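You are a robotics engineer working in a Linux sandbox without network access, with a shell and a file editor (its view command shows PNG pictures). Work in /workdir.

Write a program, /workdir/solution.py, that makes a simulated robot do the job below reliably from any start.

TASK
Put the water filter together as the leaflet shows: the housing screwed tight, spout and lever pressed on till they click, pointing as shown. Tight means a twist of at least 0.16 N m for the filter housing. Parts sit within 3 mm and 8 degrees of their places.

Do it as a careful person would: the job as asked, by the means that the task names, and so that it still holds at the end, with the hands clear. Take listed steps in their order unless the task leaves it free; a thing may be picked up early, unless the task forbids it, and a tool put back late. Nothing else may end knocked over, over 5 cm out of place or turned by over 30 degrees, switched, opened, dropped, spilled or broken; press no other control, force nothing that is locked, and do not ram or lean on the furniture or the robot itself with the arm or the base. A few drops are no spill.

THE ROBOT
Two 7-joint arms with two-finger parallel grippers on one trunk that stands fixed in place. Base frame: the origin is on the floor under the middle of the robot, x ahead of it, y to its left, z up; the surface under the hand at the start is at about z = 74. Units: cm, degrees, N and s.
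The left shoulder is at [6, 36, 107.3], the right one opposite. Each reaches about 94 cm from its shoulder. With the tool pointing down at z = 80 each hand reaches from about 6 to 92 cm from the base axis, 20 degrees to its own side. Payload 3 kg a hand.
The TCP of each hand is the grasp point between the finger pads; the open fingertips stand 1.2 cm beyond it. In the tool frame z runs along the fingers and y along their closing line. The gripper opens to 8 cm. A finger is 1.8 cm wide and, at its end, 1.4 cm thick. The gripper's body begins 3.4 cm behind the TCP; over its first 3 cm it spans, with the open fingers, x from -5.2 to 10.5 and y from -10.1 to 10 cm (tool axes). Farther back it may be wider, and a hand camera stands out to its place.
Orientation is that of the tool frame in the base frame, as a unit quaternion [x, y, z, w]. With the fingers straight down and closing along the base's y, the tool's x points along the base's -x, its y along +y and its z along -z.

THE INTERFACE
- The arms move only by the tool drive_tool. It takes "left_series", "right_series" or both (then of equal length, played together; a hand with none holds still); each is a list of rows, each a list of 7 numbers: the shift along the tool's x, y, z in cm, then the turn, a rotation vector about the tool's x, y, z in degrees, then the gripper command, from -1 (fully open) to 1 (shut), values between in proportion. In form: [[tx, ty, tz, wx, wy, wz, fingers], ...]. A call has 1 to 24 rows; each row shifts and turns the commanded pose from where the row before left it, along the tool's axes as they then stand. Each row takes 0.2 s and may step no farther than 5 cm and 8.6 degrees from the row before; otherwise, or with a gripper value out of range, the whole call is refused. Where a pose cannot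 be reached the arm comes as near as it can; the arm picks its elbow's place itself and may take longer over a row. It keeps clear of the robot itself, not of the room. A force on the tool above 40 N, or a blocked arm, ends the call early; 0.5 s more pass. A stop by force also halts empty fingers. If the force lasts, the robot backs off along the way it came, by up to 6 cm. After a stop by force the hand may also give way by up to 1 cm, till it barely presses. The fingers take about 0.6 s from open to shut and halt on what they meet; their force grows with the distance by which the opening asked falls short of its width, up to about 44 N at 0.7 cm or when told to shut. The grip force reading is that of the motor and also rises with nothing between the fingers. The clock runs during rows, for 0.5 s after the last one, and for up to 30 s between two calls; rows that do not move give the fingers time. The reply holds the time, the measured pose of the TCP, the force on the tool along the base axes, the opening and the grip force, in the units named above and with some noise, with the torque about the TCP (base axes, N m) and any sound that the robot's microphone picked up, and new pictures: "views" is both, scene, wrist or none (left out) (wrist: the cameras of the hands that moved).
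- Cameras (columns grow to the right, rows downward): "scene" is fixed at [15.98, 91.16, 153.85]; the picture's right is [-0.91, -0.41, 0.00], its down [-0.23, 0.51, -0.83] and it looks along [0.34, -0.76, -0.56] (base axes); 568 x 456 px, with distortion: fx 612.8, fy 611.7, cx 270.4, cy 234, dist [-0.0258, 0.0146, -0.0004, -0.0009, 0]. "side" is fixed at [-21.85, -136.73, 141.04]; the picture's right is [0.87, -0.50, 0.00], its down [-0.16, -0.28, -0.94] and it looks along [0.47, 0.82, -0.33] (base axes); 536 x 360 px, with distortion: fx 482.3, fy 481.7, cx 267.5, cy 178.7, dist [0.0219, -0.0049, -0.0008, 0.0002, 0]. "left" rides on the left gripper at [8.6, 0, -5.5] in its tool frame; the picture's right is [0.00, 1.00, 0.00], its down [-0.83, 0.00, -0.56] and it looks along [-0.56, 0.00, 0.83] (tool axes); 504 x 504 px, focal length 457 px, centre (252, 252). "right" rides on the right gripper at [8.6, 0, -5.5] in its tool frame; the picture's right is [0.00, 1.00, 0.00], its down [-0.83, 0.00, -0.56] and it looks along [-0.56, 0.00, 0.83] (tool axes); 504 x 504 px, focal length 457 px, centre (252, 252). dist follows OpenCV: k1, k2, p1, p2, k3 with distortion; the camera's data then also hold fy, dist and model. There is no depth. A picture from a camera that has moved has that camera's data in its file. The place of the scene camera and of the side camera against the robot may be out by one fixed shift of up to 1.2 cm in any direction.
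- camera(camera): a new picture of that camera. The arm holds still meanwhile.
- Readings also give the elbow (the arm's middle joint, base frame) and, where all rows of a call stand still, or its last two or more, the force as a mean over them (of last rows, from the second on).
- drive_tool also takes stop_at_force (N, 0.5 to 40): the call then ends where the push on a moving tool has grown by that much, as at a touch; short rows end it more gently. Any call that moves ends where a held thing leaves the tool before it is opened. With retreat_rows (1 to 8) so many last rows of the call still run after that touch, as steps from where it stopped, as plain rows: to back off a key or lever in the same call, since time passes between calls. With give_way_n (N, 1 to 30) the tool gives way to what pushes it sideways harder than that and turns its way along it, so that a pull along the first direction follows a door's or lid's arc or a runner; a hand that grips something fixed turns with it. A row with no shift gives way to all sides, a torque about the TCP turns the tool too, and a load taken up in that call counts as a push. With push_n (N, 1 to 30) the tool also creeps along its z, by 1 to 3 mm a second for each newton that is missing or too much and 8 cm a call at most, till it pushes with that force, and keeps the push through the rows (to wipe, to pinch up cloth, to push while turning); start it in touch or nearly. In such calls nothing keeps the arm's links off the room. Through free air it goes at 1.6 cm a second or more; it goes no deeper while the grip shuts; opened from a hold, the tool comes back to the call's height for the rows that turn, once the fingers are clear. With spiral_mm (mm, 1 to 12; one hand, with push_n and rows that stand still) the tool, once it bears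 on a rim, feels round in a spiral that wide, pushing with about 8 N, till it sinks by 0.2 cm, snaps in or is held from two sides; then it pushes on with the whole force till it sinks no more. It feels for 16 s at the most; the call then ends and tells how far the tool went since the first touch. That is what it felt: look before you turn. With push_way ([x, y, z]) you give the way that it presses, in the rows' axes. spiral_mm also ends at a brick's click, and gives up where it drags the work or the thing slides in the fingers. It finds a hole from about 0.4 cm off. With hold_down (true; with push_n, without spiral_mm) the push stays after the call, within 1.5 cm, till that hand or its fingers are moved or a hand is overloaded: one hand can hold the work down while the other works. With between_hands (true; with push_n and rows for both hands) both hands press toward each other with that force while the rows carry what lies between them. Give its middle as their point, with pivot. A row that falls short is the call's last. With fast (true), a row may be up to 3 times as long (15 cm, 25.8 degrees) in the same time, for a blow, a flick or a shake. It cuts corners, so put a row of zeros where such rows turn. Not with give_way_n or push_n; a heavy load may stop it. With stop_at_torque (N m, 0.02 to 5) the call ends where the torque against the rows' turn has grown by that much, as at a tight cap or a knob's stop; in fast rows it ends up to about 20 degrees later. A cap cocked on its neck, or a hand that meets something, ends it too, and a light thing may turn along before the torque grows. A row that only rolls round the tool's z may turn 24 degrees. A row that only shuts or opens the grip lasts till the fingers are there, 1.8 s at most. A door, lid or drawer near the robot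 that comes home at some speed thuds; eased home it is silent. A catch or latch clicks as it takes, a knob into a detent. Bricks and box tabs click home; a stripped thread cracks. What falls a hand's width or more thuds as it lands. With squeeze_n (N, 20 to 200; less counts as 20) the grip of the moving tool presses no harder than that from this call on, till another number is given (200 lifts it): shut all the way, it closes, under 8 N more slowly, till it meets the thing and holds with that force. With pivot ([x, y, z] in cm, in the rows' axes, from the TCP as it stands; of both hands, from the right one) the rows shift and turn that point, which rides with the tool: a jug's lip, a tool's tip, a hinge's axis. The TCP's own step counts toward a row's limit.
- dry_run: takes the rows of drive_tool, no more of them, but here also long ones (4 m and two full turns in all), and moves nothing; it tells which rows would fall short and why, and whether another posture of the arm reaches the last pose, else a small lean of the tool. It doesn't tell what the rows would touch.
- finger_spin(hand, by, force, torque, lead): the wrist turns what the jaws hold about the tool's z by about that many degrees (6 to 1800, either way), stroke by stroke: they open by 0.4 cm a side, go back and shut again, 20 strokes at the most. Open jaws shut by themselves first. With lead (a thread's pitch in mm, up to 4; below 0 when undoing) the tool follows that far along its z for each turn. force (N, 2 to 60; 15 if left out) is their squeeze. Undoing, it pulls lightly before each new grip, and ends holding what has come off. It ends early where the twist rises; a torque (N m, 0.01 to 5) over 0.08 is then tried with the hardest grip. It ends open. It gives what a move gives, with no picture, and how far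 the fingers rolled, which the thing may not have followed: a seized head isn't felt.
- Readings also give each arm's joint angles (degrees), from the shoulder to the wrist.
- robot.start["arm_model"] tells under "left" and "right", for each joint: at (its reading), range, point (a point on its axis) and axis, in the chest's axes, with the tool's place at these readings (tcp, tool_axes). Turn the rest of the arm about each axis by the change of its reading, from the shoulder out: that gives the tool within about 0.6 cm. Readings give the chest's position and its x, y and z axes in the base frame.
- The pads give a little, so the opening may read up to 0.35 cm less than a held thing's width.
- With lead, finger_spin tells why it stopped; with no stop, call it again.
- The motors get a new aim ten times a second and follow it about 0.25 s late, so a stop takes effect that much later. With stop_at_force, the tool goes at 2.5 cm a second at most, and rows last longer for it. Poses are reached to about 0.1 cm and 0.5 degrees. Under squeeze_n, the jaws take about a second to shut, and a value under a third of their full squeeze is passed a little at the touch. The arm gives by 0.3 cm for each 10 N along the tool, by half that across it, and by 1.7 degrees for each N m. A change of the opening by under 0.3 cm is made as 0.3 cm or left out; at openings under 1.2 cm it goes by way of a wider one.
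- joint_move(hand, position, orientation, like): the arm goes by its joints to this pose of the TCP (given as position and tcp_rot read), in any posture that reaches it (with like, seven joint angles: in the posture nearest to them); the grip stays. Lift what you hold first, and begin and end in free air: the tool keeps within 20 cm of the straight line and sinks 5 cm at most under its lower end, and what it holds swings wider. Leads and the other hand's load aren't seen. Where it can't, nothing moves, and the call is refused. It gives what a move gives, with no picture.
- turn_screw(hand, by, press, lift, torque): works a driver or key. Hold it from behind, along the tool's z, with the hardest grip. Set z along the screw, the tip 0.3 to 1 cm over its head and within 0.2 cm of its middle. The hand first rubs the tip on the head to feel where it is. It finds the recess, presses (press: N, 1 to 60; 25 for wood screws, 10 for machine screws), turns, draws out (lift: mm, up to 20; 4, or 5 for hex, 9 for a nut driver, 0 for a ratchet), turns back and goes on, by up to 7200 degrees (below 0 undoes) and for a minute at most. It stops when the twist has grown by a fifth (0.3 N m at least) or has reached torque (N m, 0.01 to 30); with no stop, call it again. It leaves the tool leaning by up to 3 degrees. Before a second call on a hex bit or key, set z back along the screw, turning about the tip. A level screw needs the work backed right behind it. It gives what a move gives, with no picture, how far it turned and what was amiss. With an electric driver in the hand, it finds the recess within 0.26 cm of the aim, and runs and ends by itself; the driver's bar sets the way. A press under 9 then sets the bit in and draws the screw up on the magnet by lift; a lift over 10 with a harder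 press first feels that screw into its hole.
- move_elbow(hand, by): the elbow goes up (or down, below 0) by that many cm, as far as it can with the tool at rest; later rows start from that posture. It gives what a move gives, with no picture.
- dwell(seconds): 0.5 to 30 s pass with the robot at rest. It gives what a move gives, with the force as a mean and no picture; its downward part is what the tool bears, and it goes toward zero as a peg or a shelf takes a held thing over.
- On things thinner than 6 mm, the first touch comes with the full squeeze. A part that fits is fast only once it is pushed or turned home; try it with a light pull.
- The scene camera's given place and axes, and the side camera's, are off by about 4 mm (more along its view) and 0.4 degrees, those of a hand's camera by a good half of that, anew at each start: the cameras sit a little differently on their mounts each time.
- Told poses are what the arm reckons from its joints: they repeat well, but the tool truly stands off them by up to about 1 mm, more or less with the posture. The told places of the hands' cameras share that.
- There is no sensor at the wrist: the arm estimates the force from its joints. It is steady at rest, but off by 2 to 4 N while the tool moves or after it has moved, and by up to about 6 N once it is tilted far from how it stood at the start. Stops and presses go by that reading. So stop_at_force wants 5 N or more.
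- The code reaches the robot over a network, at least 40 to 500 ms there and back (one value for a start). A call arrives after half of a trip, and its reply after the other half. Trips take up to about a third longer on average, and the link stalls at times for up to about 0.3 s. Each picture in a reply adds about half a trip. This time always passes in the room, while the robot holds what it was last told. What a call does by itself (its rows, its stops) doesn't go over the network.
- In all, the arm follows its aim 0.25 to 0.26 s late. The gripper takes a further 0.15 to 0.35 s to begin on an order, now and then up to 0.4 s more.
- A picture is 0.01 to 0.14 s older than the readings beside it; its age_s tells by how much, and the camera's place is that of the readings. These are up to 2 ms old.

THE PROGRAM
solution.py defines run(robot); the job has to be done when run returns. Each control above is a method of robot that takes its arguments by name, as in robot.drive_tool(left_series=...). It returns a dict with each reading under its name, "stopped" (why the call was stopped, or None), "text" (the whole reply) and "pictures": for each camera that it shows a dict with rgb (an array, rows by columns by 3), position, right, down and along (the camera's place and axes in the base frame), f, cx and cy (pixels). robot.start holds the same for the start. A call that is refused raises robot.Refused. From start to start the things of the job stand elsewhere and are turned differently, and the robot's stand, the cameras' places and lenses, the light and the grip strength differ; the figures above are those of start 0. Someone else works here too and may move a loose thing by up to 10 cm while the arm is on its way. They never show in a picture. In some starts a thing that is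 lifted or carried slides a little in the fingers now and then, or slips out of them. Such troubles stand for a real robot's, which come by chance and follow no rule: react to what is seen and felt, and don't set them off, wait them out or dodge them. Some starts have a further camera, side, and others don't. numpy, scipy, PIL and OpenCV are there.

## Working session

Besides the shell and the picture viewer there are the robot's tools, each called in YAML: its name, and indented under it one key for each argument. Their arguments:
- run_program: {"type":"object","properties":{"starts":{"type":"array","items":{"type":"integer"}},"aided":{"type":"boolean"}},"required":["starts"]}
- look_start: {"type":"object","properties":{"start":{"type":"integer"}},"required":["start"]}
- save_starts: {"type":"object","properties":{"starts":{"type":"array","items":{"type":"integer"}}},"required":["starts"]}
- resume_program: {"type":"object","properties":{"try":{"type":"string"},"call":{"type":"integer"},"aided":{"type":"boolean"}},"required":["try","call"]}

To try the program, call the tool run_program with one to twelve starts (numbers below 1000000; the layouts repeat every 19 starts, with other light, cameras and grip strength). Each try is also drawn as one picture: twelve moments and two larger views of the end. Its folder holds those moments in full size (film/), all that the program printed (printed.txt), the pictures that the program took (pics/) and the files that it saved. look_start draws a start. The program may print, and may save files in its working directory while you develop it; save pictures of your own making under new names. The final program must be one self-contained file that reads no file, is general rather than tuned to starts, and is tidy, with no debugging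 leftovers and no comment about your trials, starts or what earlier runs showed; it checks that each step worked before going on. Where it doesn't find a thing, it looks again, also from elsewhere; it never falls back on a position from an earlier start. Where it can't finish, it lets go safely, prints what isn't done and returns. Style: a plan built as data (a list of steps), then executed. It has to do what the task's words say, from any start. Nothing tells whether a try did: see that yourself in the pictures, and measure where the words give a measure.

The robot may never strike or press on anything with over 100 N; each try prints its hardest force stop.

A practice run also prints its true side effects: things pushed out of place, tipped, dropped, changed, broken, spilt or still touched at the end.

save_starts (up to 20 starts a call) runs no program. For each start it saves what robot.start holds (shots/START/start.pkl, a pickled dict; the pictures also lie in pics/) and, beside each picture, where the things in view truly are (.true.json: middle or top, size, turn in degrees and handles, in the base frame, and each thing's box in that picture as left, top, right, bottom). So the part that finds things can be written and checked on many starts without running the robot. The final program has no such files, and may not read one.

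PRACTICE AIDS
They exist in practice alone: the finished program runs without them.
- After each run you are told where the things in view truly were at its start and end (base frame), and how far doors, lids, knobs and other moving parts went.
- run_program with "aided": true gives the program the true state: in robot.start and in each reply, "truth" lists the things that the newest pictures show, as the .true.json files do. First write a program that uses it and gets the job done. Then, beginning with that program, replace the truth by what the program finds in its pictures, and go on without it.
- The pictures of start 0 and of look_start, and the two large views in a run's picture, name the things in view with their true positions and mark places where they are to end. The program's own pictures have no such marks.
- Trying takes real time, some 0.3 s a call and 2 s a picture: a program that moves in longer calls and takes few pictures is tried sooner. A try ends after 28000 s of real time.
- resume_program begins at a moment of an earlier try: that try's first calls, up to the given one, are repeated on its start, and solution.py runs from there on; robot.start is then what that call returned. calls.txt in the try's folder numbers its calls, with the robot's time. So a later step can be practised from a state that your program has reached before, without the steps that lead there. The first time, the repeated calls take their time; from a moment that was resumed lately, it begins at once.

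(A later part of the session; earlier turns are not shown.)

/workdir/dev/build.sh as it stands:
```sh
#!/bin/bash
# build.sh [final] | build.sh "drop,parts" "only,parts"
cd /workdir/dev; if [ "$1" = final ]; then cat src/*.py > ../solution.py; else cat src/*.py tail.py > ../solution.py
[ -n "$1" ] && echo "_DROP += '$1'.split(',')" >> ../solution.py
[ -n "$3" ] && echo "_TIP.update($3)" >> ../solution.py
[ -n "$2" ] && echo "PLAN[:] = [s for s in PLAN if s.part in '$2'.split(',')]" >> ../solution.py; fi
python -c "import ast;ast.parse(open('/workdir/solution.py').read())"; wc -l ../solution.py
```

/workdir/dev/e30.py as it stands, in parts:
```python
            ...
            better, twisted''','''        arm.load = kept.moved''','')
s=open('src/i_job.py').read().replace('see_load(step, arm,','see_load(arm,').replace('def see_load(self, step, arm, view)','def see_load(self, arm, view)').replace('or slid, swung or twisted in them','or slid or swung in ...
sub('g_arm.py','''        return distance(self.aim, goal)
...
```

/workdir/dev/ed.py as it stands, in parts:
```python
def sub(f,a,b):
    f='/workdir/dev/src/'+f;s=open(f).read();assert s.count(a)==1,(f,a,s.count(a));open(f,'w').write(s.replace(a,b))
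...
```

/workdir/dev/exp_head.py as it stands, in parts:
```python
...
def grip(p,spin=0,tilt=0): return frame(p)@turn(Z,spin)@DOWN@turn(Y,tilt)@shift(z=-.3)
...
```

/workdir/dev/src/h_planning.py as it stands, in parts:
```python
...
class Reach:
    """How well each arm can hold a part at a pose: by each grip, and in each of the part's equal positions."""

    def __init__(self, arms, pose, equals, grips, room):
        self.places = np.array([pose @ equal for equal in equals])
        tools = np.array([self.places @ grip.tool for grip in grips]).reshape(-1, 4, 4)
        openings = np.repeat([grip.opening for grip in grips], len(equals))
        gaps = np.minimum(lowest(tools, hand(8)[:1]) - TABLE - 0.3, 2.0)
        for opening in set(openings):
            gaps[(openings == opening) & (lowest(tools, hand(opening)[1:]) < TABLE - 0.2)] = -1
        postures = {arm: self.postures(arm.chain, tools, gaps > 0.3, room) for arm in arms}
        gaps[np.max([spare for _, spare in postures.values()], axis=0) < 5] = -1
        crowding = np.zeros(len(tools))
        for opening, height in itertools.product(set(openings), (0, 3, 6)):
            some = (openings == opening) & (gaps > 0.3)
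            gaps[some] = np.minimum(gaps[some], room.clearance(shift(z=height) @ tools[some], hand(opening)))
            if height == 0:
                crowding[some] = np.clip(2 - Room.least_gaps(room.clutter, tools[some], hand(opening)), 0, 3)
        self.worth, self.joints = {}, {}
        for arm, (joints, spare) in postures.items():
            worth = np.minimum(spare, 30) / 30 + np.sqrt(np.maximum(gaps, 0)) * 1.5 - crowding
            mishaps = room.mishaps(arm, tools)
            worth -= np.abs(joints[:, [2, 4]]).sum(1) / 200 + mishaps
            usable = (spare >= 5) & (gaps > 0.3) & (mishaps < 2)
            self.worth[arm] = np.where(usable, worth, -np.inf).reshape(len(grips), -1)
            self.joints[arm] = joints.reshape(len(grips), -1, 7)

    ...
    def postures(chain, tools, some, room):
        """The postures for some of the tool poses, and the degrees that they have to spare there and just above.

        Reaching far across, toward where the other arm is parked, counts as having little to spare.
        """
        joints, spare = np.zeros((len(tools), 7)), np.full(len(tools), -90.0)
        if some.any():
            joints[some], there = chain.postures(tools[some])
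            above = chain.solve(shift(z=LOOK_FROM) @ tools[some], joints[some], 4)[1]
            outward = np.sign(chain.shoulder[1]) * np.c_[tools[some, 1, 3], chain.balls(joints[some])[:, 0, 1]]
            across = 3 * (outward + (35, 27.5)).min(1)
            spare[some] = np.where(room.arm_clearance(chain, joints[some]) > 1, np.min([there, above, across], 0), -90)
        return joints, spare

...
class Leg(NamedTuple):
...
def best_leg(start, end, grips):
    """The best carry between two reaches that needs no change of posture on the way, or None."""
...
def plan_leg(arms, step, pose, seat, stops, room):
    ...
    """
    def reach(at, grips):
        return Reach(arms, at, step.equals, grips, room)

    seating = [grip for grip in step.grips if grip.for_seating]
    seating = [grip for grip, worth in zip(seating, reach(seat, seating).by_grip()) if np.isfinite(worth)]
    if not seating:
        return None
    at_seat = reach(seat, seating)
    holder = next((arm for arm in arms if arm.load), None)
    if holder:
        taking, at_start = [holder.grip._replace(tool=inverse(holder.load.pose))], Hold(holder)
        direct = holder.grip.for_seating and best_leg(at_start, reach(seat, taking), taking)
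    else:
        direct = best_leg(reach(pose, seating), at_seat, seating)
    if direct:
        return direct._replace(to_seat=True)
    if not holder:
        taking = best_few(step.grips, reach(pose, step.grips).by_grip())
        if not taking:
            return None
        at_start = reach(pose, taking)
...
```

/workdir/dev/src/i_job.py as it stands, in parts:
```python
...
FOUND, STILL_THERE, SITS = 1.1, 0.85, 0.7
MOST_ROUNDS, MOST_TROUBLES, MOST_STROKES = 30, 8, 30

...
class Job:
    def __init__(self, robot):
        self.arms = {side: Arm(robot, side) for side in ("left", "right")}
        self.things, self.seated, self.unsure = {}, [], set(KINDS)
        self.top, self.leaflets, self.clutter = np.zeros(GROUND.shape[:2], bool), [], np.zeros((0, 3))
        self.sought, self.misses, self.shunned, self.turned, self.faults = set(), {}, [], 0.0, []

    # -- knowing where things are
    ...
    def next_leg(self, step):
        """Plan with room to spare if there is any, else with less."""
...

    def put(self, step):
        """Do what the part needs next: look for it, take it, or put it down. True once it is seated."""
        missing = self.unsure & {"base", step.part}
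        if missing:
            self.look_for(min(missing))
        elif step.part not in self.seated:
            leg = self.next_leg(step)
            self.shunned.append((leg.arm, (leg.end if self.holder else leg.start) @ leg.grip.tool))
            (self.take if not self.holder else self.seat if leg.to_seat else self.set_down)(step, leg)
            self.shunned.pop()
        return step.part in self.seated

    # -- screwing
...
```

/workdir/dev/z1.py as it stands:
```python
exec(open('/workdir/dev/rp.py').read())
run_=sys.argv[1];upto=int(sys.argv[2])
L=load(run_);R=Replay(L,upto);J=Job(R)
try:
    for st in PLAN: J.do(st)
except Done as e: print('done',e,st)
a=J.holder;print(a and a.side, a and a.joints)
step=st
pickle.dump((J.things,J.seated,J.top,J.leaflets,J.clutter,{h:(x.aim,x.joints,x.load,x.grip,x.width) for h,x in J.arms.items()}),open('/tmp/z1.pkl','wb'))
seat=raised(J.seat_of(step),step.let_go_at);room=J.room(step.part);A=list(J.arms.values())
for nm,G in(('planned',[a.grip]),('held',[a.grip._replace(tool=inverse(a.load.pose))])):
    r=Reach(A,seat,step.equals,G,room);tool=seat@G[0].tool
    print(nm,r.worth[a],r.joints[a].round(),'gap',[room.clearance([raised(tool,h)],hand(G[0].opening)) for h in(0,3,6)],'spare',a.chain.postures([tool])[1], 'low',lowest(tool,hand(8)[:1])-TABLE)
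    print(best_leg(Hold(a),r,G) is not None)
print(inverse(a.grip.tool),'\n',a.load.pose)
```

```bash
cd /workdir/dev; cat src/c_chain.py; cat p1.py
```

```text
# ---------------------------------------------------------------- arm kinematics

class Chain:
    """The joints of one arm. All methods take a batch of postures or poses."""

    EASY = np.array([0.0, 10.0, 8.0, 110.0, 0.0, 60.0, -45.0])
    PULL = np.array([0.0, 0.0, 1.0, 0.0, 0.3, 0.0, 0.0])

    def __init__(self, model, chest):
        self.at = np.array(model["at"], float)
        self.low, self.high = np.array(model["range"], float).T
        self.points = carry(chest, model["point"])
        self.axes = unit(np.array(model["axis"]) @ chest[:3, :3].T)
        self.tool = chest @ frame(model["tcp"], np.array(model["tool_axes"]).T)
        self.shoulder = self.points[0]

    def forward(self, joints):
        """Tool poses, and a point and the direction of each joint's axis."""
        moved = np.tile(np.eye(4), (len(joints), 1, 1))
        points, axes = [], []
        for k, change in enumerate(np.radians(joints - self.at).T):
            points.append(moved[:, :3, :3] @ self.points[k] + moved[:, :3, 3])
            axes.append(moved[:, :3, :3] @ self.axes[k])
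            cross = np.cross(np.eye(3), self.axes[k])
            step = np.tile(np.eye(4), (len(joints), 1, 1))
            step[:, :3, :3] += np.multiply.outer(np.sin(change), cross)
            step[:, :3, :3] += np.multiply.outer(1 - np.cos(change), cross @ cross)
            step[:, :3, 3] = self.points[k] - step[:, :3, :3] @ self.points[k]
            moved = moved @ step
        return moved @ self.tool, np.stack(points, 1), np.stack(axes, 1)

    def solve(self, poses, joints, steps, pull=0.0):
        """Move the postures toward the poses. Gives them, and how many degrees each has to spare."""
        for _ in range(steps):
            tool, points, axes = self.forward(joints)
            twist = Rotation.from_matrix(poses[:, :3, :3] @ tool[:, :3, :3].transpose(0, 2, 1)).as_rotvec()
            error = np.hstack([(poses[:, :3, 3] - tool[:, :3, 3]) / 30, twist])
            rate = np.concatenate([np.cross(axes, tool[:, None, :3, 3] - points) / 30, axes], 2).transpose(0, 2, 1)
            wish = np.radians(pull * self.PULL * (self.EASY - joints))[..., None]
            damped = rate @ rate.transpose(0, 2, 1) + 2e-3 * np.eye(6)
            change = wish + rate.transpose(0, 2, 1) @ np.linalg.solve(damped, error[..., None] - rate @ wish)
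            change = np.degrees(change[..., 0])
            change /= np.maximum(np.abs(change).max(1, keepdims=True) / 25, 1)
            joints = np.clip(joints + change, self.low, self.high)
        spare = np.minimum(joints - self.low, self.high - joints)
        spare[:, 3] = np.minimum(joints[:, 3] - 32, 2 * (self.high[3] - joints[:, 3]))
        return joints, np.where(np.linalg.norm(error, axis=1) < 0.02, spare.min(1), -90.0)

    def postures(self, poses):
        """The elbow-up posture for each pose, and its degrees to spare."""
        poses = np.asarray(poses)
        joints = np.tile(self.EASY, (len(poses), 1))
        reach = poses[:, :3, 3] - 20 * poses[:, :3, 2] - self.shoulder
        joints[:, 0] = np.degrees(np.arctan2(reach[:, 1], reach[:, 0])) * np.sign(self.axes[0][2])
        tool, _, axes = self.forward(joints)
        left_over = Rotation.from_matrix(poses[:, :3, :3] @ tool[:, :3, :3].transpose(0, 2, 1)).as_quat()
        roll = 2 * np.degrees(np.arctan2((left_over[:, :3] * axes[:, 6]).sum(1), left_over[:, 3]))
        joints[:, 6] = np.clip(joints[:, 6] + wrap(roll), self.low[6], self.high[6])
        joints, _ = self.solve(poses, joints, 14, pull=0.4)
        return self.solve(poses, joints, 3)

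    def follow(self, path, joints):
        """The postures along a path from the given one, and the least degrees to spare at each."""
        postures, spares, joints = [], [], np.array([joints], float)
        for pose in path:
            joints, spare = self.solve(pose[None], joints, 3)
            postures.append(joints[0])
            spares.append(spare[0])
        return np.array(postures), np.array(spares)

    def balls(self, joints):
        """Centres of balls that cover the forearm and the wrist, in each posture."""
        _, points, axes = self.forward(joints)
        elbow, wrist = points[:, 3], points[:, 5]
        along = [wrist + (elbow - wrist) * part for part in (0.0, 0.2, 0.4, 0.6, 0.8, 1.0)]
        return np.stack(along + [wrist + side * axes[:, 5] for side in (-5.0, 5.0)], 1)
t0=__import__('time').time()
exec(open('/workdir/dev/lib.py').read());print('import',time.time()-t0,"")
class R: pass
print([(str(s),len(s.grips)) for s in PLAN if isinstance(s,Put)])
for s in range(int(sys.argv[1]),int(sys.argv[2])):
    r=R();r.start=pickle.load(open(f'/workdir/shots/{s}/start.pkl','rb'));J=Job(r);J.survey=lambda *a:None;T=layout(s)
    lf=[t for f in glob.glob(f'/workdir/shots/{s}/pics/*.true.json')+glob.glob(f'/workdir/shots/{s+19}/pics/*.true.json') for t in json.load(open(f))['things'] if t['name']=='leaflet' and abs(t['centre'][1])<25]
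    J.leaflets=[Thing(LEAFLET,frame(t['centre'][:2]+[74])@turn(Z,t['yaw']+90)@shift(-9.6)) for t in lf[:1]]
    for n,k in KINDS.items():
        if k.shape in T: J.note(n,T[k.shape])
    if 'stand' in J.things: J.note('spout',Thing(SPOUT,J.things['stand'].pose@IN_STAND))
    J.top=(GROUND[...,0]>J.things['base'].middle[0]-28)&(GROUND[...,1]<35);out=[];t0=time.time()
    if s==0: print([[round(a.chain.postures([station(x,y*g,p)])[1][0]) for x,y,p in P] for P in STATIONS for a,g in zip(J.arms.values(),(1,-1))],[(round(a.roll_room(1)),round(a.roll_room(-1)),a.joints[6]) for a in J.arms.values()])
    for st in PLAN:
        if not isinstance(st,Put): J.things['housing']=J.things['housing'].moved(shift(z=-.8));continue
        if st.part not in J.things: out.append(st.part+' ?');J.note(st.part,Thing(KINDS[st.part].shape,J.seat_of(st)));continue
        for k in range(3):
            try:
                t=J.things[st.part];A=list(J.arms.values());seat=raised(J.seat_of(st),st.let_go_at)
                leg=J.next_leg(st);w=leg.worth
                a=leg.arm;a.aim=raised(leg.start@leg.grip.tool,2.2);a.joints=a.chain.postures([a.aim])[0][0];a.width=leg.grip.width;t=J.things.pop(st.part);a.load=Thing(t.shape,inverse(leg.grip.tool));a.grip=leg.grip
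                leg=J.next_leg(st);fin=leg.to_seat
            except Trouble as e: out.append('FAIL '+str(e));J.note(st.part,Thing(KINDS[st.part].shape,J.seat_of(st)));[setattr(a,'load',None) for a in A];break
            t1=time.time();p=way_by_rows(a,raised(leg.end,st.looks[0]-st.let_go_at+a.slide_room if fin else 2)@leg.grip.tool,J.room(headroom=a.slide_room))
            out.append(f"{st.part[:4]}{'' if fin else '>'} {a.side[0]}{w:.1f}{'!'*(leg.grip.slack<1)} t{np.degrees(np.arctan2(leg.grip.tool[2,0],-leg.grip.tool[2,2])):.0f} "+('NOWAY' if p is None else f'{len(p)}r z{np.mean(lowest(p,[a.load]))-74:.0f}/{max(lowest(p,[a.load]))-74:.0f} s{max(distance(u,v) for u,v in zip([a.aim]+p,p)):.1f},{max(angle(u,v) for u,v in zip([a.aim]+p,p)):.0f} {time.time()-t1:.1f}s'));J.note(st.part,Thing(t.shape,leg.end));a.load=None
            if fin: break
    print(s,' | '.join(out),round(time.time()-t0,1))
```

```bash
cd /workdir/dev; cp -r src src_051; cat ed.py; cat > e44.py <<'E'
from ed import *
h='src/h_planning.py';j='src/i_job.py'
sub(h,'''    def __init__(self, arms, pose, equals, grips, room):''','''    def __init__(self, arms, pose, equals, grips, room, margin=0.3):''')
sub(h,'''self.postures(arm.chain, tools, gaps > 0.3, room)''','''self.postures(arm.chain, tools, gaps > margin, room)''')
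sub(h,'''some = (openings == opening) & (gaps > 0.3)''','''some = (openings == opening) & (gaps > margin)''')
sub(h,'''usable = (spare >= 5) & (gaps > 0.3) & (mishaps < 2)''','''usable = (spare >= 5) & (gaps > margin) & (mishaps < 2)''')
sub(h,'''        Reaching far across, toward where the other arm is parked, counts as having little to spare.''','''        Reaching far across, toward the other arm or close by the trunk, counts as having little to spare.''')
sub(h,'''            across = 3 * (outward + (35, 27.5)).min(1)''','''            across = 3 * (outward + np.minimum(tools[some, :1, 3], (35, 27.5))).min(1)''')
sub(h,'''    def reach(at, grips):
        return Reach(arms, at, step.equals, grips, room)
''','''    def reach(at, grips, **margin):
        return Reach(arms, at, step.equals, grips, room, **margin)
''')
sub(h,'''best_leg(at_start, reach(seat, taking), taking)
    else:''','''best_leg(at_start, reach(seat, taking, margin=0.1), taking)
    else:''')
sub(j,'''            leg = self.next_leg(step)
            self.shunned.append((leg.arm, (leg.end if self.holder else leg.start) @ leg.grip.tool))
            (self.take if not self.holder else self.seat if leg.to_seat else self.set_down)(step, leg)
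            self.shunned.pop()
        return step.part in self.seated
''','''            last, self.leg = self.leg, self.next_leg(step)
            if self.holder and last.to_seat and not self.leg.to_seat:
                self.shun(last, last.start)
            self.shun(self.leg, self.leg.end if self.holder else self.leg.start)
            (self.take if not self.holder else self.seat if self.leg.to_seat else self.set_down)(step, self.leg)
            self.shunned.pop()
        return step.part in self.seated
''')
sub(j,'''    def put(self, step):
        """Do what the part needs next: look for it, take it, or put it down. True once it is seated."""
''','''    def shun(self, leg, place):
        self.shunned.append((leg.arm, place @ leg.grip.tool))

    def put(self, step):
        """Do what the part needs next: look for it, take it, or put it down. True once it is seated.

        A move that fails stays shunned, and so does a grip that was meant for the seat but had to be given up.
        """
''')
sub(j,'''        self.sought, self.misses, self.shunned, self.turned, self.faults = set(), {}, [], 0.0, []
''','''        self.sought, self.misses, self.shunned = set(), {}, []
        self.leg, self.turned, self.faults = None, 0.0, []
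''')
sub(j,'MOST_ROUNDS, MOST_TROUBLES, MOST_STROKES = 30, 8, 30','MOST_ROUNDS, MOST_TROUBLES, MOST_STROKES = 36, 10, 30')
E
python e44.py; diff -r src_051 src; (python p1.py 0 10 > p1a_new.txt &  python p1.py 10 19 > p1b_new.txt; wait); cat p1a_new.txt p1b_new.txt | cut -c1-420
```

```text
def sub(f,a,b):
    f='/workdir/dev/src/'+f;s=open(f).read();assert s.count(a)==1,(f,a,s.count(a));open(f,'w').write(s.replace(a,b))
def cut(f,a,b,new):
    f='/workdir/dev/src/'+f;s=open(f).read();i=s.index(a);j=s.index(b,i) if b else len(s);open(f,'w').write(s[:i]+new+s[j:])
import 2.0376784801483154 
[('put the seal on', 8), ('put the cartridge on', 10), ('put the sleeve on', 10), ('put the stopper on', 9), ('put the housing on', 13), ('press the spout on till it clicks', 49), ('press the lever on till it clicks', 268)]
[[71, 83, 54], [71, 83, 55], [76, 78, 41, 53], [76, 78, 41, 53]] [(229, 99, np.float64(20.1)), (116, 212, np.float64(2.8))]
0 seal l3.8 t-0 10r z6/8 s4.2,1 0.2s | cart r6.0 t-0 10r z7/10 s3.8,1 0.3s | slee r5.1 t-0 12r z10/16 s4.2,1 0.5s | stop l5.0 t-0 14r z9/14 s4.2,0 0.4s | hous> r3.1 t-78 29r z4/4 s2.2,5 0.8s | hous r6.0 t-0 11r z10/15 s4.2,0 0.4s | spou l4.5 t-0 19r z7/10 s2.4,7 0.7s | leve r4.7 t20 8r z8/9 s2.7,1 0.2s 19.7
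1 seal r4.8 t-0 11r z6/8 s3.5,1 0.2s | cart r6.0 t-0 11r z7/10 s3.5,1 0.2s | slee l5.1 t-0 9r z11/16 s4.2,0 0.3s | stop r4.9 t-0 13r z8/14 s4.2,0 0.3s | hous> r4.0 t-45 41r z4/5 s2.0,6 1.2s | hous l6.0 t-0 10r z11/15 s4.2,1 0.2s | spou l5.2 t-0 13r z7/10 s4.2,3 0.3s | leve r4.0 t20 19r z8/9 s2.8,7 0.4s 17.5
2 seal l4.9 t-0 9r z7/8 s3.5,0 0.2s | cart r6.0 t-0 13r z10/12 s4.1,0 0.4s | slee r5.1 t-0 9r z12/16 s4.1,0 0.3s | stop r4.9 t-0 13r z8/14 s4.2,1 0.4s | hous> r3.9 t-55 31r z4/4 s2.0,5 0.7s | hous l6.0 t-0 10r z11/15 s4.1,0 0.2s | spou l5.2 t-0 13r z7/10 s3.9,3 0.3s | leve l4.1 t20 17r z11/13 s3.6,7 0.7s 17.3
3 seal l4.5 t-0 13r z9/12 s4.2,0 0.5s | cart r6.1 t-0 8r z8/10 s3.5,1 0.2s | slee l5.1 t-0 9r z12/16 s4.2,0 0.2s | stop l5.0 t-0 8r z10/14 s4.2,0 0.1s | hous> r2.3 t65 17r z4/6 s2.0,7 0.4s | hous r6.0 t-0 10r z11/15 s4.1,1 0.3s | spou l3.8 t-0 26r z12/18 s3.2,7 1.5s | leve l4.6 t20 13r z12/17 s4.2,4 0.7s 16.2
4 seal r4.8 t-0 8r z6/8 s3.0,1 0.1s | cart r6.0 t-0 11r z7/10 s4.2,0 0.3s | slee l5.1 t-0 11r z11/16 s4.1,1 0.3s | stop l5.0 t-0 12r z8/14 s4.1,0 0.3s | hous> r4.0 t-45 25r z4/4 s2.0,5 0.5s | hous r6.1 t-0 8r z12/15 s4.2,2 0.1s | spou r4.3 t-0 25r z12/18 s3.3,7 1.3s | leve l4.0 t15 17r z13/17 s3.0,7 0.9s 16.2
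5 seal l4.9 t-0 11r z5/8 s3.5,0 0.2s | cart l6.0 t-0 14r z6/10 s3.8,1 0.6s | slee r4.8 t-0 14r z11/16 s4.2,0 0.4s | stop r5.0 t-0 9r z10/14 s4.1,1 0.2s | hous> l4.3 t-45 24r z4/4 s2.0,5 0.5s | hous r6.1 t-0 10r z11/15 s4.1,0 0.2s | spou l5.4 t-0 11r z7/10 s3.8,1 0.2s | leve r3.9 t20 17r z14/17 s3.5,7 0.9s 15.7
6 seal r4.8 t-0 12r z6/8 s3.5,0 0.2s | cart l6.0 t-0 10r z7/10 s3.8,1 0.2s | slee l5.0 t-0 9r z12/16 s4.1,0 0.2s | stop l5.0 t-0 11r z8/14 s4.2,1 0.2s | hous> r4.2 t-65 15r z4/5 s2.3,7 0.3s | hous r6.0 t-0 11r z10/15 s4.2,1 0.3s | spou l4.3 t-0 10r z8/10 s3.3,6 0.1s | leve r4.1 t20 16r z5/7 s2.1,7 0.3s 12.8
7 seal r4.8 t-0 9r z6/8 s3.5,1 0.1s | cart l4.8 t-0 16r z7/10 s4.2,0 0.4s | slee l5.1 t-0 8r z12/16 s4.2,0 0.2s | stop l5.0 t-0 8r z11/14 s4.2,1 0.1s | hous> r4.1 t-45 29r z4/4 s2.0,5 0.8s | hous r6.0 t-0 10r z11/15 s4.2,0 0.3s | spou r5.0 t-0 14r z7/10 s3.7,7 0.4s | leve r2.5 t30 32r z14/17 s2.7,7 2.1s 17.0
8 seal l4.9 t-0 7r z6/8 s3.5,2 0.1s | cart l6.0 t-0 9r z7/10 s3.8,1 0.2s | slee r5.1 t-0 9r z12/16 s4.1,1 0.2s | stop l4.9 t-0 13r z9/14 s4.2,0 0.3s | hous> r2.5 t-90 19r z4/5 s2.0,6 0.4s | hous r6.0 t-0 15r z8/15 s4.2,0 0.5s | spou l4.7 t-0 17r z8/10 s2.0,7 0.4s | leve> r5.2 t-0 19r z9/12 s3.0,7 1.0s | leve r4.3 t20 11r z7/7 s1.9,7 0.1s 24.0
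9 seal l4.9 t-0 8r z6/8 s3.5,1 0.1s | cart r6.0 t-0 8r z8/10 s3.8,1 0.2s | slee r4.4 t-0 12r z10/16 s4.2,1 0.4s | stop r4.6 t-0 12r z10/14 s3.9,1 0.3s | hous> r3.4 t-78 28r z4/7 s2.6,5 0.6s | hous l6.0 t-0 10r z11/15 s4.1,1 0.2s | spou l4.7 t-0 20r z13/20 s3.6,7 1.3s | leve r3.8 t20 26r z13/17 s3.3,7 1.5s 17.6
import 2.0282208919525146 
[('put the seal on', 8), ('put the cartridge on', 10), ('put the sleeve on', 10), ('put the stopper on', 9), ('put the housing on', 13), ('press the spout on till it clicks', 49), ('press the lever on till it clicks', 268)]
10 seal l4.9 t-0 9r z6/8 s3.6,0 0.2s | cart l6.0 t-0 11r z7/10 s3.9,0 0.4s | slee r5.1 t-0 10r z11/16 s4.1,1 0.3s | stop r5.0 t-0 9r z10/14 s4.1,1 0.2s | hous> r3.7 t-65 31r z4/4 s2.0,5 0.9s | hous l6.0 t-0 12r z10/15 s4.1,1 0.4s | spou l4.1 t-0 21r z7/10 s2.4,7 0.5s | leve r4.5 t15 12r z13/17 s4.1,3 0.5s 18.3
11 seal r4.8 t-0 12r z5/8 s3.5,0 0.3s | cart l6.0 t-0 16r z10/12 s4.2,0 0.6s | slee r5.0 t-0 14r z10/16 s4.2,0 0.6s | stop r5.0 t-0 10r z9/14 s4.1,0 0.2s | hous> l4.2 t-55 23r z4/4 s2.0,5 0.5s | hous l6.0 t-0 11r z10/15 s4.1,1 0.3s | spou r5.1 t-0 12r z7/10 s4.2,7 0.3s | leve l3.8 t20 26r z11/17 s3.2,7 1.7s 17.7
12 seal r4.9 t-0 7r z6/8 s3.4,1 0.1s | cart l6.1 t-0 6r z9/10 s3.8,2 0.1s | slee l5.1 t-0 11r z10/16 s4.1,1 0.3s | stop r4.4 t-0 8r z11/14 s4.1,5 0.2s | hous> r3.8 t-45 53r z4/4 s2.0,6 1.7s | hous r6.1 t-0 9r z12/15 s4.1,0 0.2s | spou l4.7 t-0 20r z10/16 s3.7,7 1.1s | leve r3.3 t30 36r z14/17 s3.1,7 2.8s 21.6
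13 seal r4.8 t-0 12r z6/8 s3.5,0 0.2s | cart l6.0 t-0 13r z8/10 s3.3,1 0.2s | slee l5.1 t-0 11r z10/16 s4.2,0 0.3s | stop r5.0 t-0 9r z10/14 s4.1,0 0.1s | hous> r3.9 t-45 55r z4/4 s2.0,6 1.8s | hous r6.1 t-0 9r z12/15 s4.2,1 0.2s | spou r2.2 t-0 26r z7/10 s2.3,7 0.6s | leve l3.9 t20 13r z13/17 s4.1,6 0.5s 19.5
14 seal r4.9 t-0 8r z6/8 s3.4,1 0.1s | cart r6.0 t-0 12r z11/12 s4.2,0 0.4s | slee r5.1 t-0 9r z12/16 s4.1,1 0.2s | stop r5.0 t-0 9r z10/14 s4.2,0 0.2s | hous> r4.0 t-45 52r z4/5 s2.0,6 1.4s | hous r6.0 t-0 10r z11/15 s4.1,1 0.2s | spou l4.8 t-0 12r z7/10 s4.2,1 0.3s | leve> r5.8 t-0 9r z2/2 s1.0,7 0.1s | leve l3.4 t20 18r z14/17 s3.5,7 0.9s 24.5
15 seal l4.8 t-0 14r z8/12 s4.2,0 0.3s | cart r6.1 t-0 9r z8/10 s4.2,0 0.2s | slee l5.1 t-0 10r z11/16 s4.1,1 0.3s | stop l4.9 t-0 13r z9/14 s4.2,1 0.2s | hous> r4.3 t-45 20r z4/5 s2.1,6 0.4s | hous r6.0 t-0 10r z11/15 s4.1,0 0.4s | spou l4.8 t-0 15r z8/10 s2.0,7 0.4s | leve l3.7 t-25 13r z5/7 s3.1,7 0.3s 15.2
16 seal r4.8 t-0 11r z6/8 s3.5,1 0.2s | cart l6.0 t-0 9r z8/10 s3.8,1 0.2s | slee l5.1 t-0 11r z11/16 s4.1,1 0.3s | stop l5.0 t-0 10r z9/14 s4.1,1 0.2s | hous> r3.0 t-78 23r z4/9 s2.4,6 0.6s | hous r6.0 t-0 8r z12/15 s4.1,2 0.2s | spou r3.8 t-0 28r z12/18 s3.2,7 2.1s | leve l4.5 t20 12r z13/17 s4.2,1 0.6s 16.4
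17 seal r4.3 t-0 12r z9/10 s3.3,0 0.2s | cart l6.0 t-0 8r z8/10 s3.7,1 0.2s | slee r5.1 t-0 9r z12/16 s4.1,1 0.2s | stop r5.0 t-0 8r z10/14 s4.1,1 0.1s | hous> r4.1 t-45 31r z4/4 s2.0,5 0.7s | hous r6.0 t-0 11r z10/15 s4.1,0 0.3s | spou l5.1 t-0 11r z7/10 s3.9,2 0.2s | leve l3.3 t20 35r z12/17 s3.2,7 2.8s 17.5
18 seal l4.8 t-0 15r z7/10 s4.2,0 0.3s | cart l6.0 t-0 12r z7/10 s3.9,0 0.3s | slee r5.0 t-0 12r z10/16 s4.2,1 0.6s | stop l4.8 t-0 13r z10/14 s4.2,0 0.4s | hous> l4.1 t-45 42r z4/4 s2.0,6 1.2s | hous r6.0 t-0 10r z11/15 s4.1,0 0.3s | spou l4.9 t-0 16r z14/20 s3.9,7 1.0s | leve r3.8 t20 26r z13/17 s2.7,7 1.6s 20.4Traceback (most recent call last):
  File "/workdir/dev/e44.py", line 3, in <module>
    sub(h,'''    def __init__(self, arms, pose, equals, grips, room):''','''    def __init__(self, arms, pose, equals, grips, room, margin=0.3):''')
    ~~~^^^^^^^^^^^^^^^^^^^^^^^^^^^^^^^^^^^^^^^^^^^^^^^^^^^^^^^^^^^^^^^^^^^^^^^^^^^^^^^^^^^^^^^^^^^^^^^^^^^^^^^^^^^^^^^^^^^^^^^^^^^^^^^^^^^^^^^^^^^^^
  File "/workdir/dev/ed.py", line 2, in sub
    f='/workdir/dev/src/'+f;s=open(f).read();assert s.count(a)==1,(f,a,s.count(a));open(f,'w').write(s.replace(a,b))
                              ~~~~^^^
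FileNotFoundError: [Errno 2] No such file or directory: '/workdir/dev/src/src/h_planning.py'
```

```bash
cd /workdir/dev; sed -i "s#h='src/h_planning.py';j='src/i_job.py'#h='h_planning.py';j='i_job.py'#" e44.py; python e44.py; diff -r src_051 src; cp p1a_new.txt p1a.txt; cp p1b_new.txt p1b.txt; (python p1.py 0 10 > p1a_new.txt &  python p1.py 10 19 > p1b_new.txt; wait); f(){ cat $@ | sed -E 's/ [0-9.]+s( |$)/ /g; s/ [0-9.]+$//' | grep -v import; }; diff <(f p1a.txt p1b.txt) <(f p1a_new.txt p1b_new.txt); python z1.py 051_start143 214 | head -3
```

```text
diff -r src_051/h_planning.py src/h_planning.py
168c168
<     def __init__(self, arms, pose, equals, grips, room):
---
>     def __init__(self, arms, pose, equals, grips, room, margin=0.3):
175c175
<         postures = {arm: self.postures(arm.chain, tools, gaps > 0.3, room) for arm in arms}
---
>         postures = {arm: self.postures(arm.chain, tools, gaps > margin, room) for arm in arms}
179c179
<             some = (openings == opening) & (gaps > 0.3)
---
>             some = (openings == opening) & (gaps > margin)
188c188
<             usable = (spare >= 5) & (gaps > 0.3) & (mishaps < 2)
---
>             usable = (spare >= 5) & (gaps > margin) & (mishaps < 2)
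196c196
<         Reaching far across, toward where the other arm is parked, counts as having little to spare.
---
>         Reaching far across, toward the other arm or close by the trunk, counts as having little to spare.
203c203
<             across = 3 * (outward + (35, 27.5)).min(1)
---
>             across = 3 * (outward + np.minimum(tools[some, :1, 3], (35, 27.5))).min(1)
262,263c262,263
<     def reach(at, grips):
<         return Reach(arms, at, step.equals, grips, room)
---
>     def reach(at, grips, **margin):
>         return Reach(arms, at, step.equals, grips, room, **margin)
273c273
<         direct = holder.grip.for_seating and best_leg(at_start, reach(seat, taking), taking)
---
>         direct = holder.grip.for_seating and best_leg(at_start, reach(seat, taking, margin=0.1), taking)
diff -r src_051/i_job.py src/i_job.py
134c134
< MOST_ROUNDS, MOST_TROUBLES, MOST_STROKES = 30, 8, 30
---
> MOST_ROUNDS, MOST_TROUBLES, MOST_STROKES = 36, 10, 30
149c149,150
<         self.sought, self.misses, self.shunned, self.turned, self.faults = set(), {}, [], 0.0, []
---
>         self.sought, self.misses, self.shunned = set(), {}, []
>         self.leg, self.turned, self.faults = None, 0.0, []
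532a534,536
>     def shun(self, leg, place):
>         self.shunned.append((leg.arm, place @ leg.grip.tool))
> 
534c538,541
<         """Do what the part needs next: look for it, take it, or put it down. True once it is seated."""
---
>         """Do what the part needs next: look for it, take it, or put it down. True once it is seated.
> 
>         A move that fails stays shunned, and so does a grip that was meant for the seat but had to be given up.
>         """
539,541c546,550
<             leg = self.next_leg(step)
<             self.shunned.append((leg.arm, (leg.end if self.holder else leg.start) @ leg.grip.tool))
<             (self.take if not self.holder else self.seat if leg.to_seat else self.set_down)(step, leg)
---
>             last, self.leg = self.leg, self.next_leg(step)
>             if self.holder and last.to_seat and not self.leg.to_seat:
>                 self.shun(last, last.start)
>             self.shun(self.leg, self.leg.end if self.holder else self.leg.start)
>             (self.take if not self.holder else self.seat if self.leg.to_seat else self.set_down)(step, self.leg)
8c8
< 5 seal l4.9 t-0 11r z5/8 s3.5,0 | cart l6.0 t-0 14r z6/10 s3.8,1 | slee r4.8 t-0 14r z11/16 s4.2,0 | stop r5.0 t-0 9r z10/14 s4.1,1 | hous> l4.3 t-45 24r z4/4 s2.0,5 | hous r6.1 t-0 10r z11/15 s4.1,0 | spou l5.4 t-0 11r z7/10 s3.8,1 | leve r3.9 t20 17r z14/17 s3.5,7
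---
> 5 seal l4.9 t-0 11r z5/8 s3.5,0 | cart l6.0 t-0 14r z6/10 s3.8,1 | slee r4.7 t-0 14r z11/16 s4.2,0 | stop r5.0 t-0 9r z10/14 s4.1,1 | hous> l4.3 t-45 24r z4/4 s2.0,5 | hous r6.1 t-0 10r z11/15 s4.1,0 | spou l5.4 t-0 11r z7/10 s3.8,1 | leve r3.9 t20 17r z14/17 s3.5,7
18c18
< 14 seal r4.9 t-0 8r z6/8 s3.4,1 | cart r6.0 t-0 12r z11/12 s4.2,0 | slee r5.1 t-0 9r z12/16 s4.1,1 | stop r5.0 t-0 9r z10/14 s4.2,0 | hous> r4.0 t-45 52r z4/5 s2.0,6 | hous r6.0 t-0 10r z11/15 s4.1,1 | spou l4.8 t-0 12r z7/10 s4.2,1 | leve> r5.8 t-0 9r z2/2 s1.0,7 | leve l3.4 t20 18r z14/17 s3.5,7
---
> 14 seal r4.9 t-0 8r z6/8 s3.4,1 | cart r6.0 t-0 12r z11/12 s4.2,0 | slee r5.1 t-0 9r z12/16 s4.1,1 | stop r5.0 t-0 9r z10/14 s4.2,0 | hous> r4.0 t-45 52r z4/5 s2.0,6 | hous r6.0 t-0 10r z11/15 s4.1,1 | spou l4.6 t-0 12r z7/10 s4.2,1 | leve> r5.8 t-0 9r z2/2 s1.0,7 | leve l3.4 t20 18r z14/17 s3.5,7
Setback while trying to press the lever on till it clicks: the right arm fell short: out of reach
done (214, 'drive_tool') press the lever on till it clicks
right [ 40.8  34.6   7.1 114.5  -5.7  45.6   3.8]
```

```bash
cd /workdir/dev; ./build.sh
```

```text
2037 ../solution.py
```

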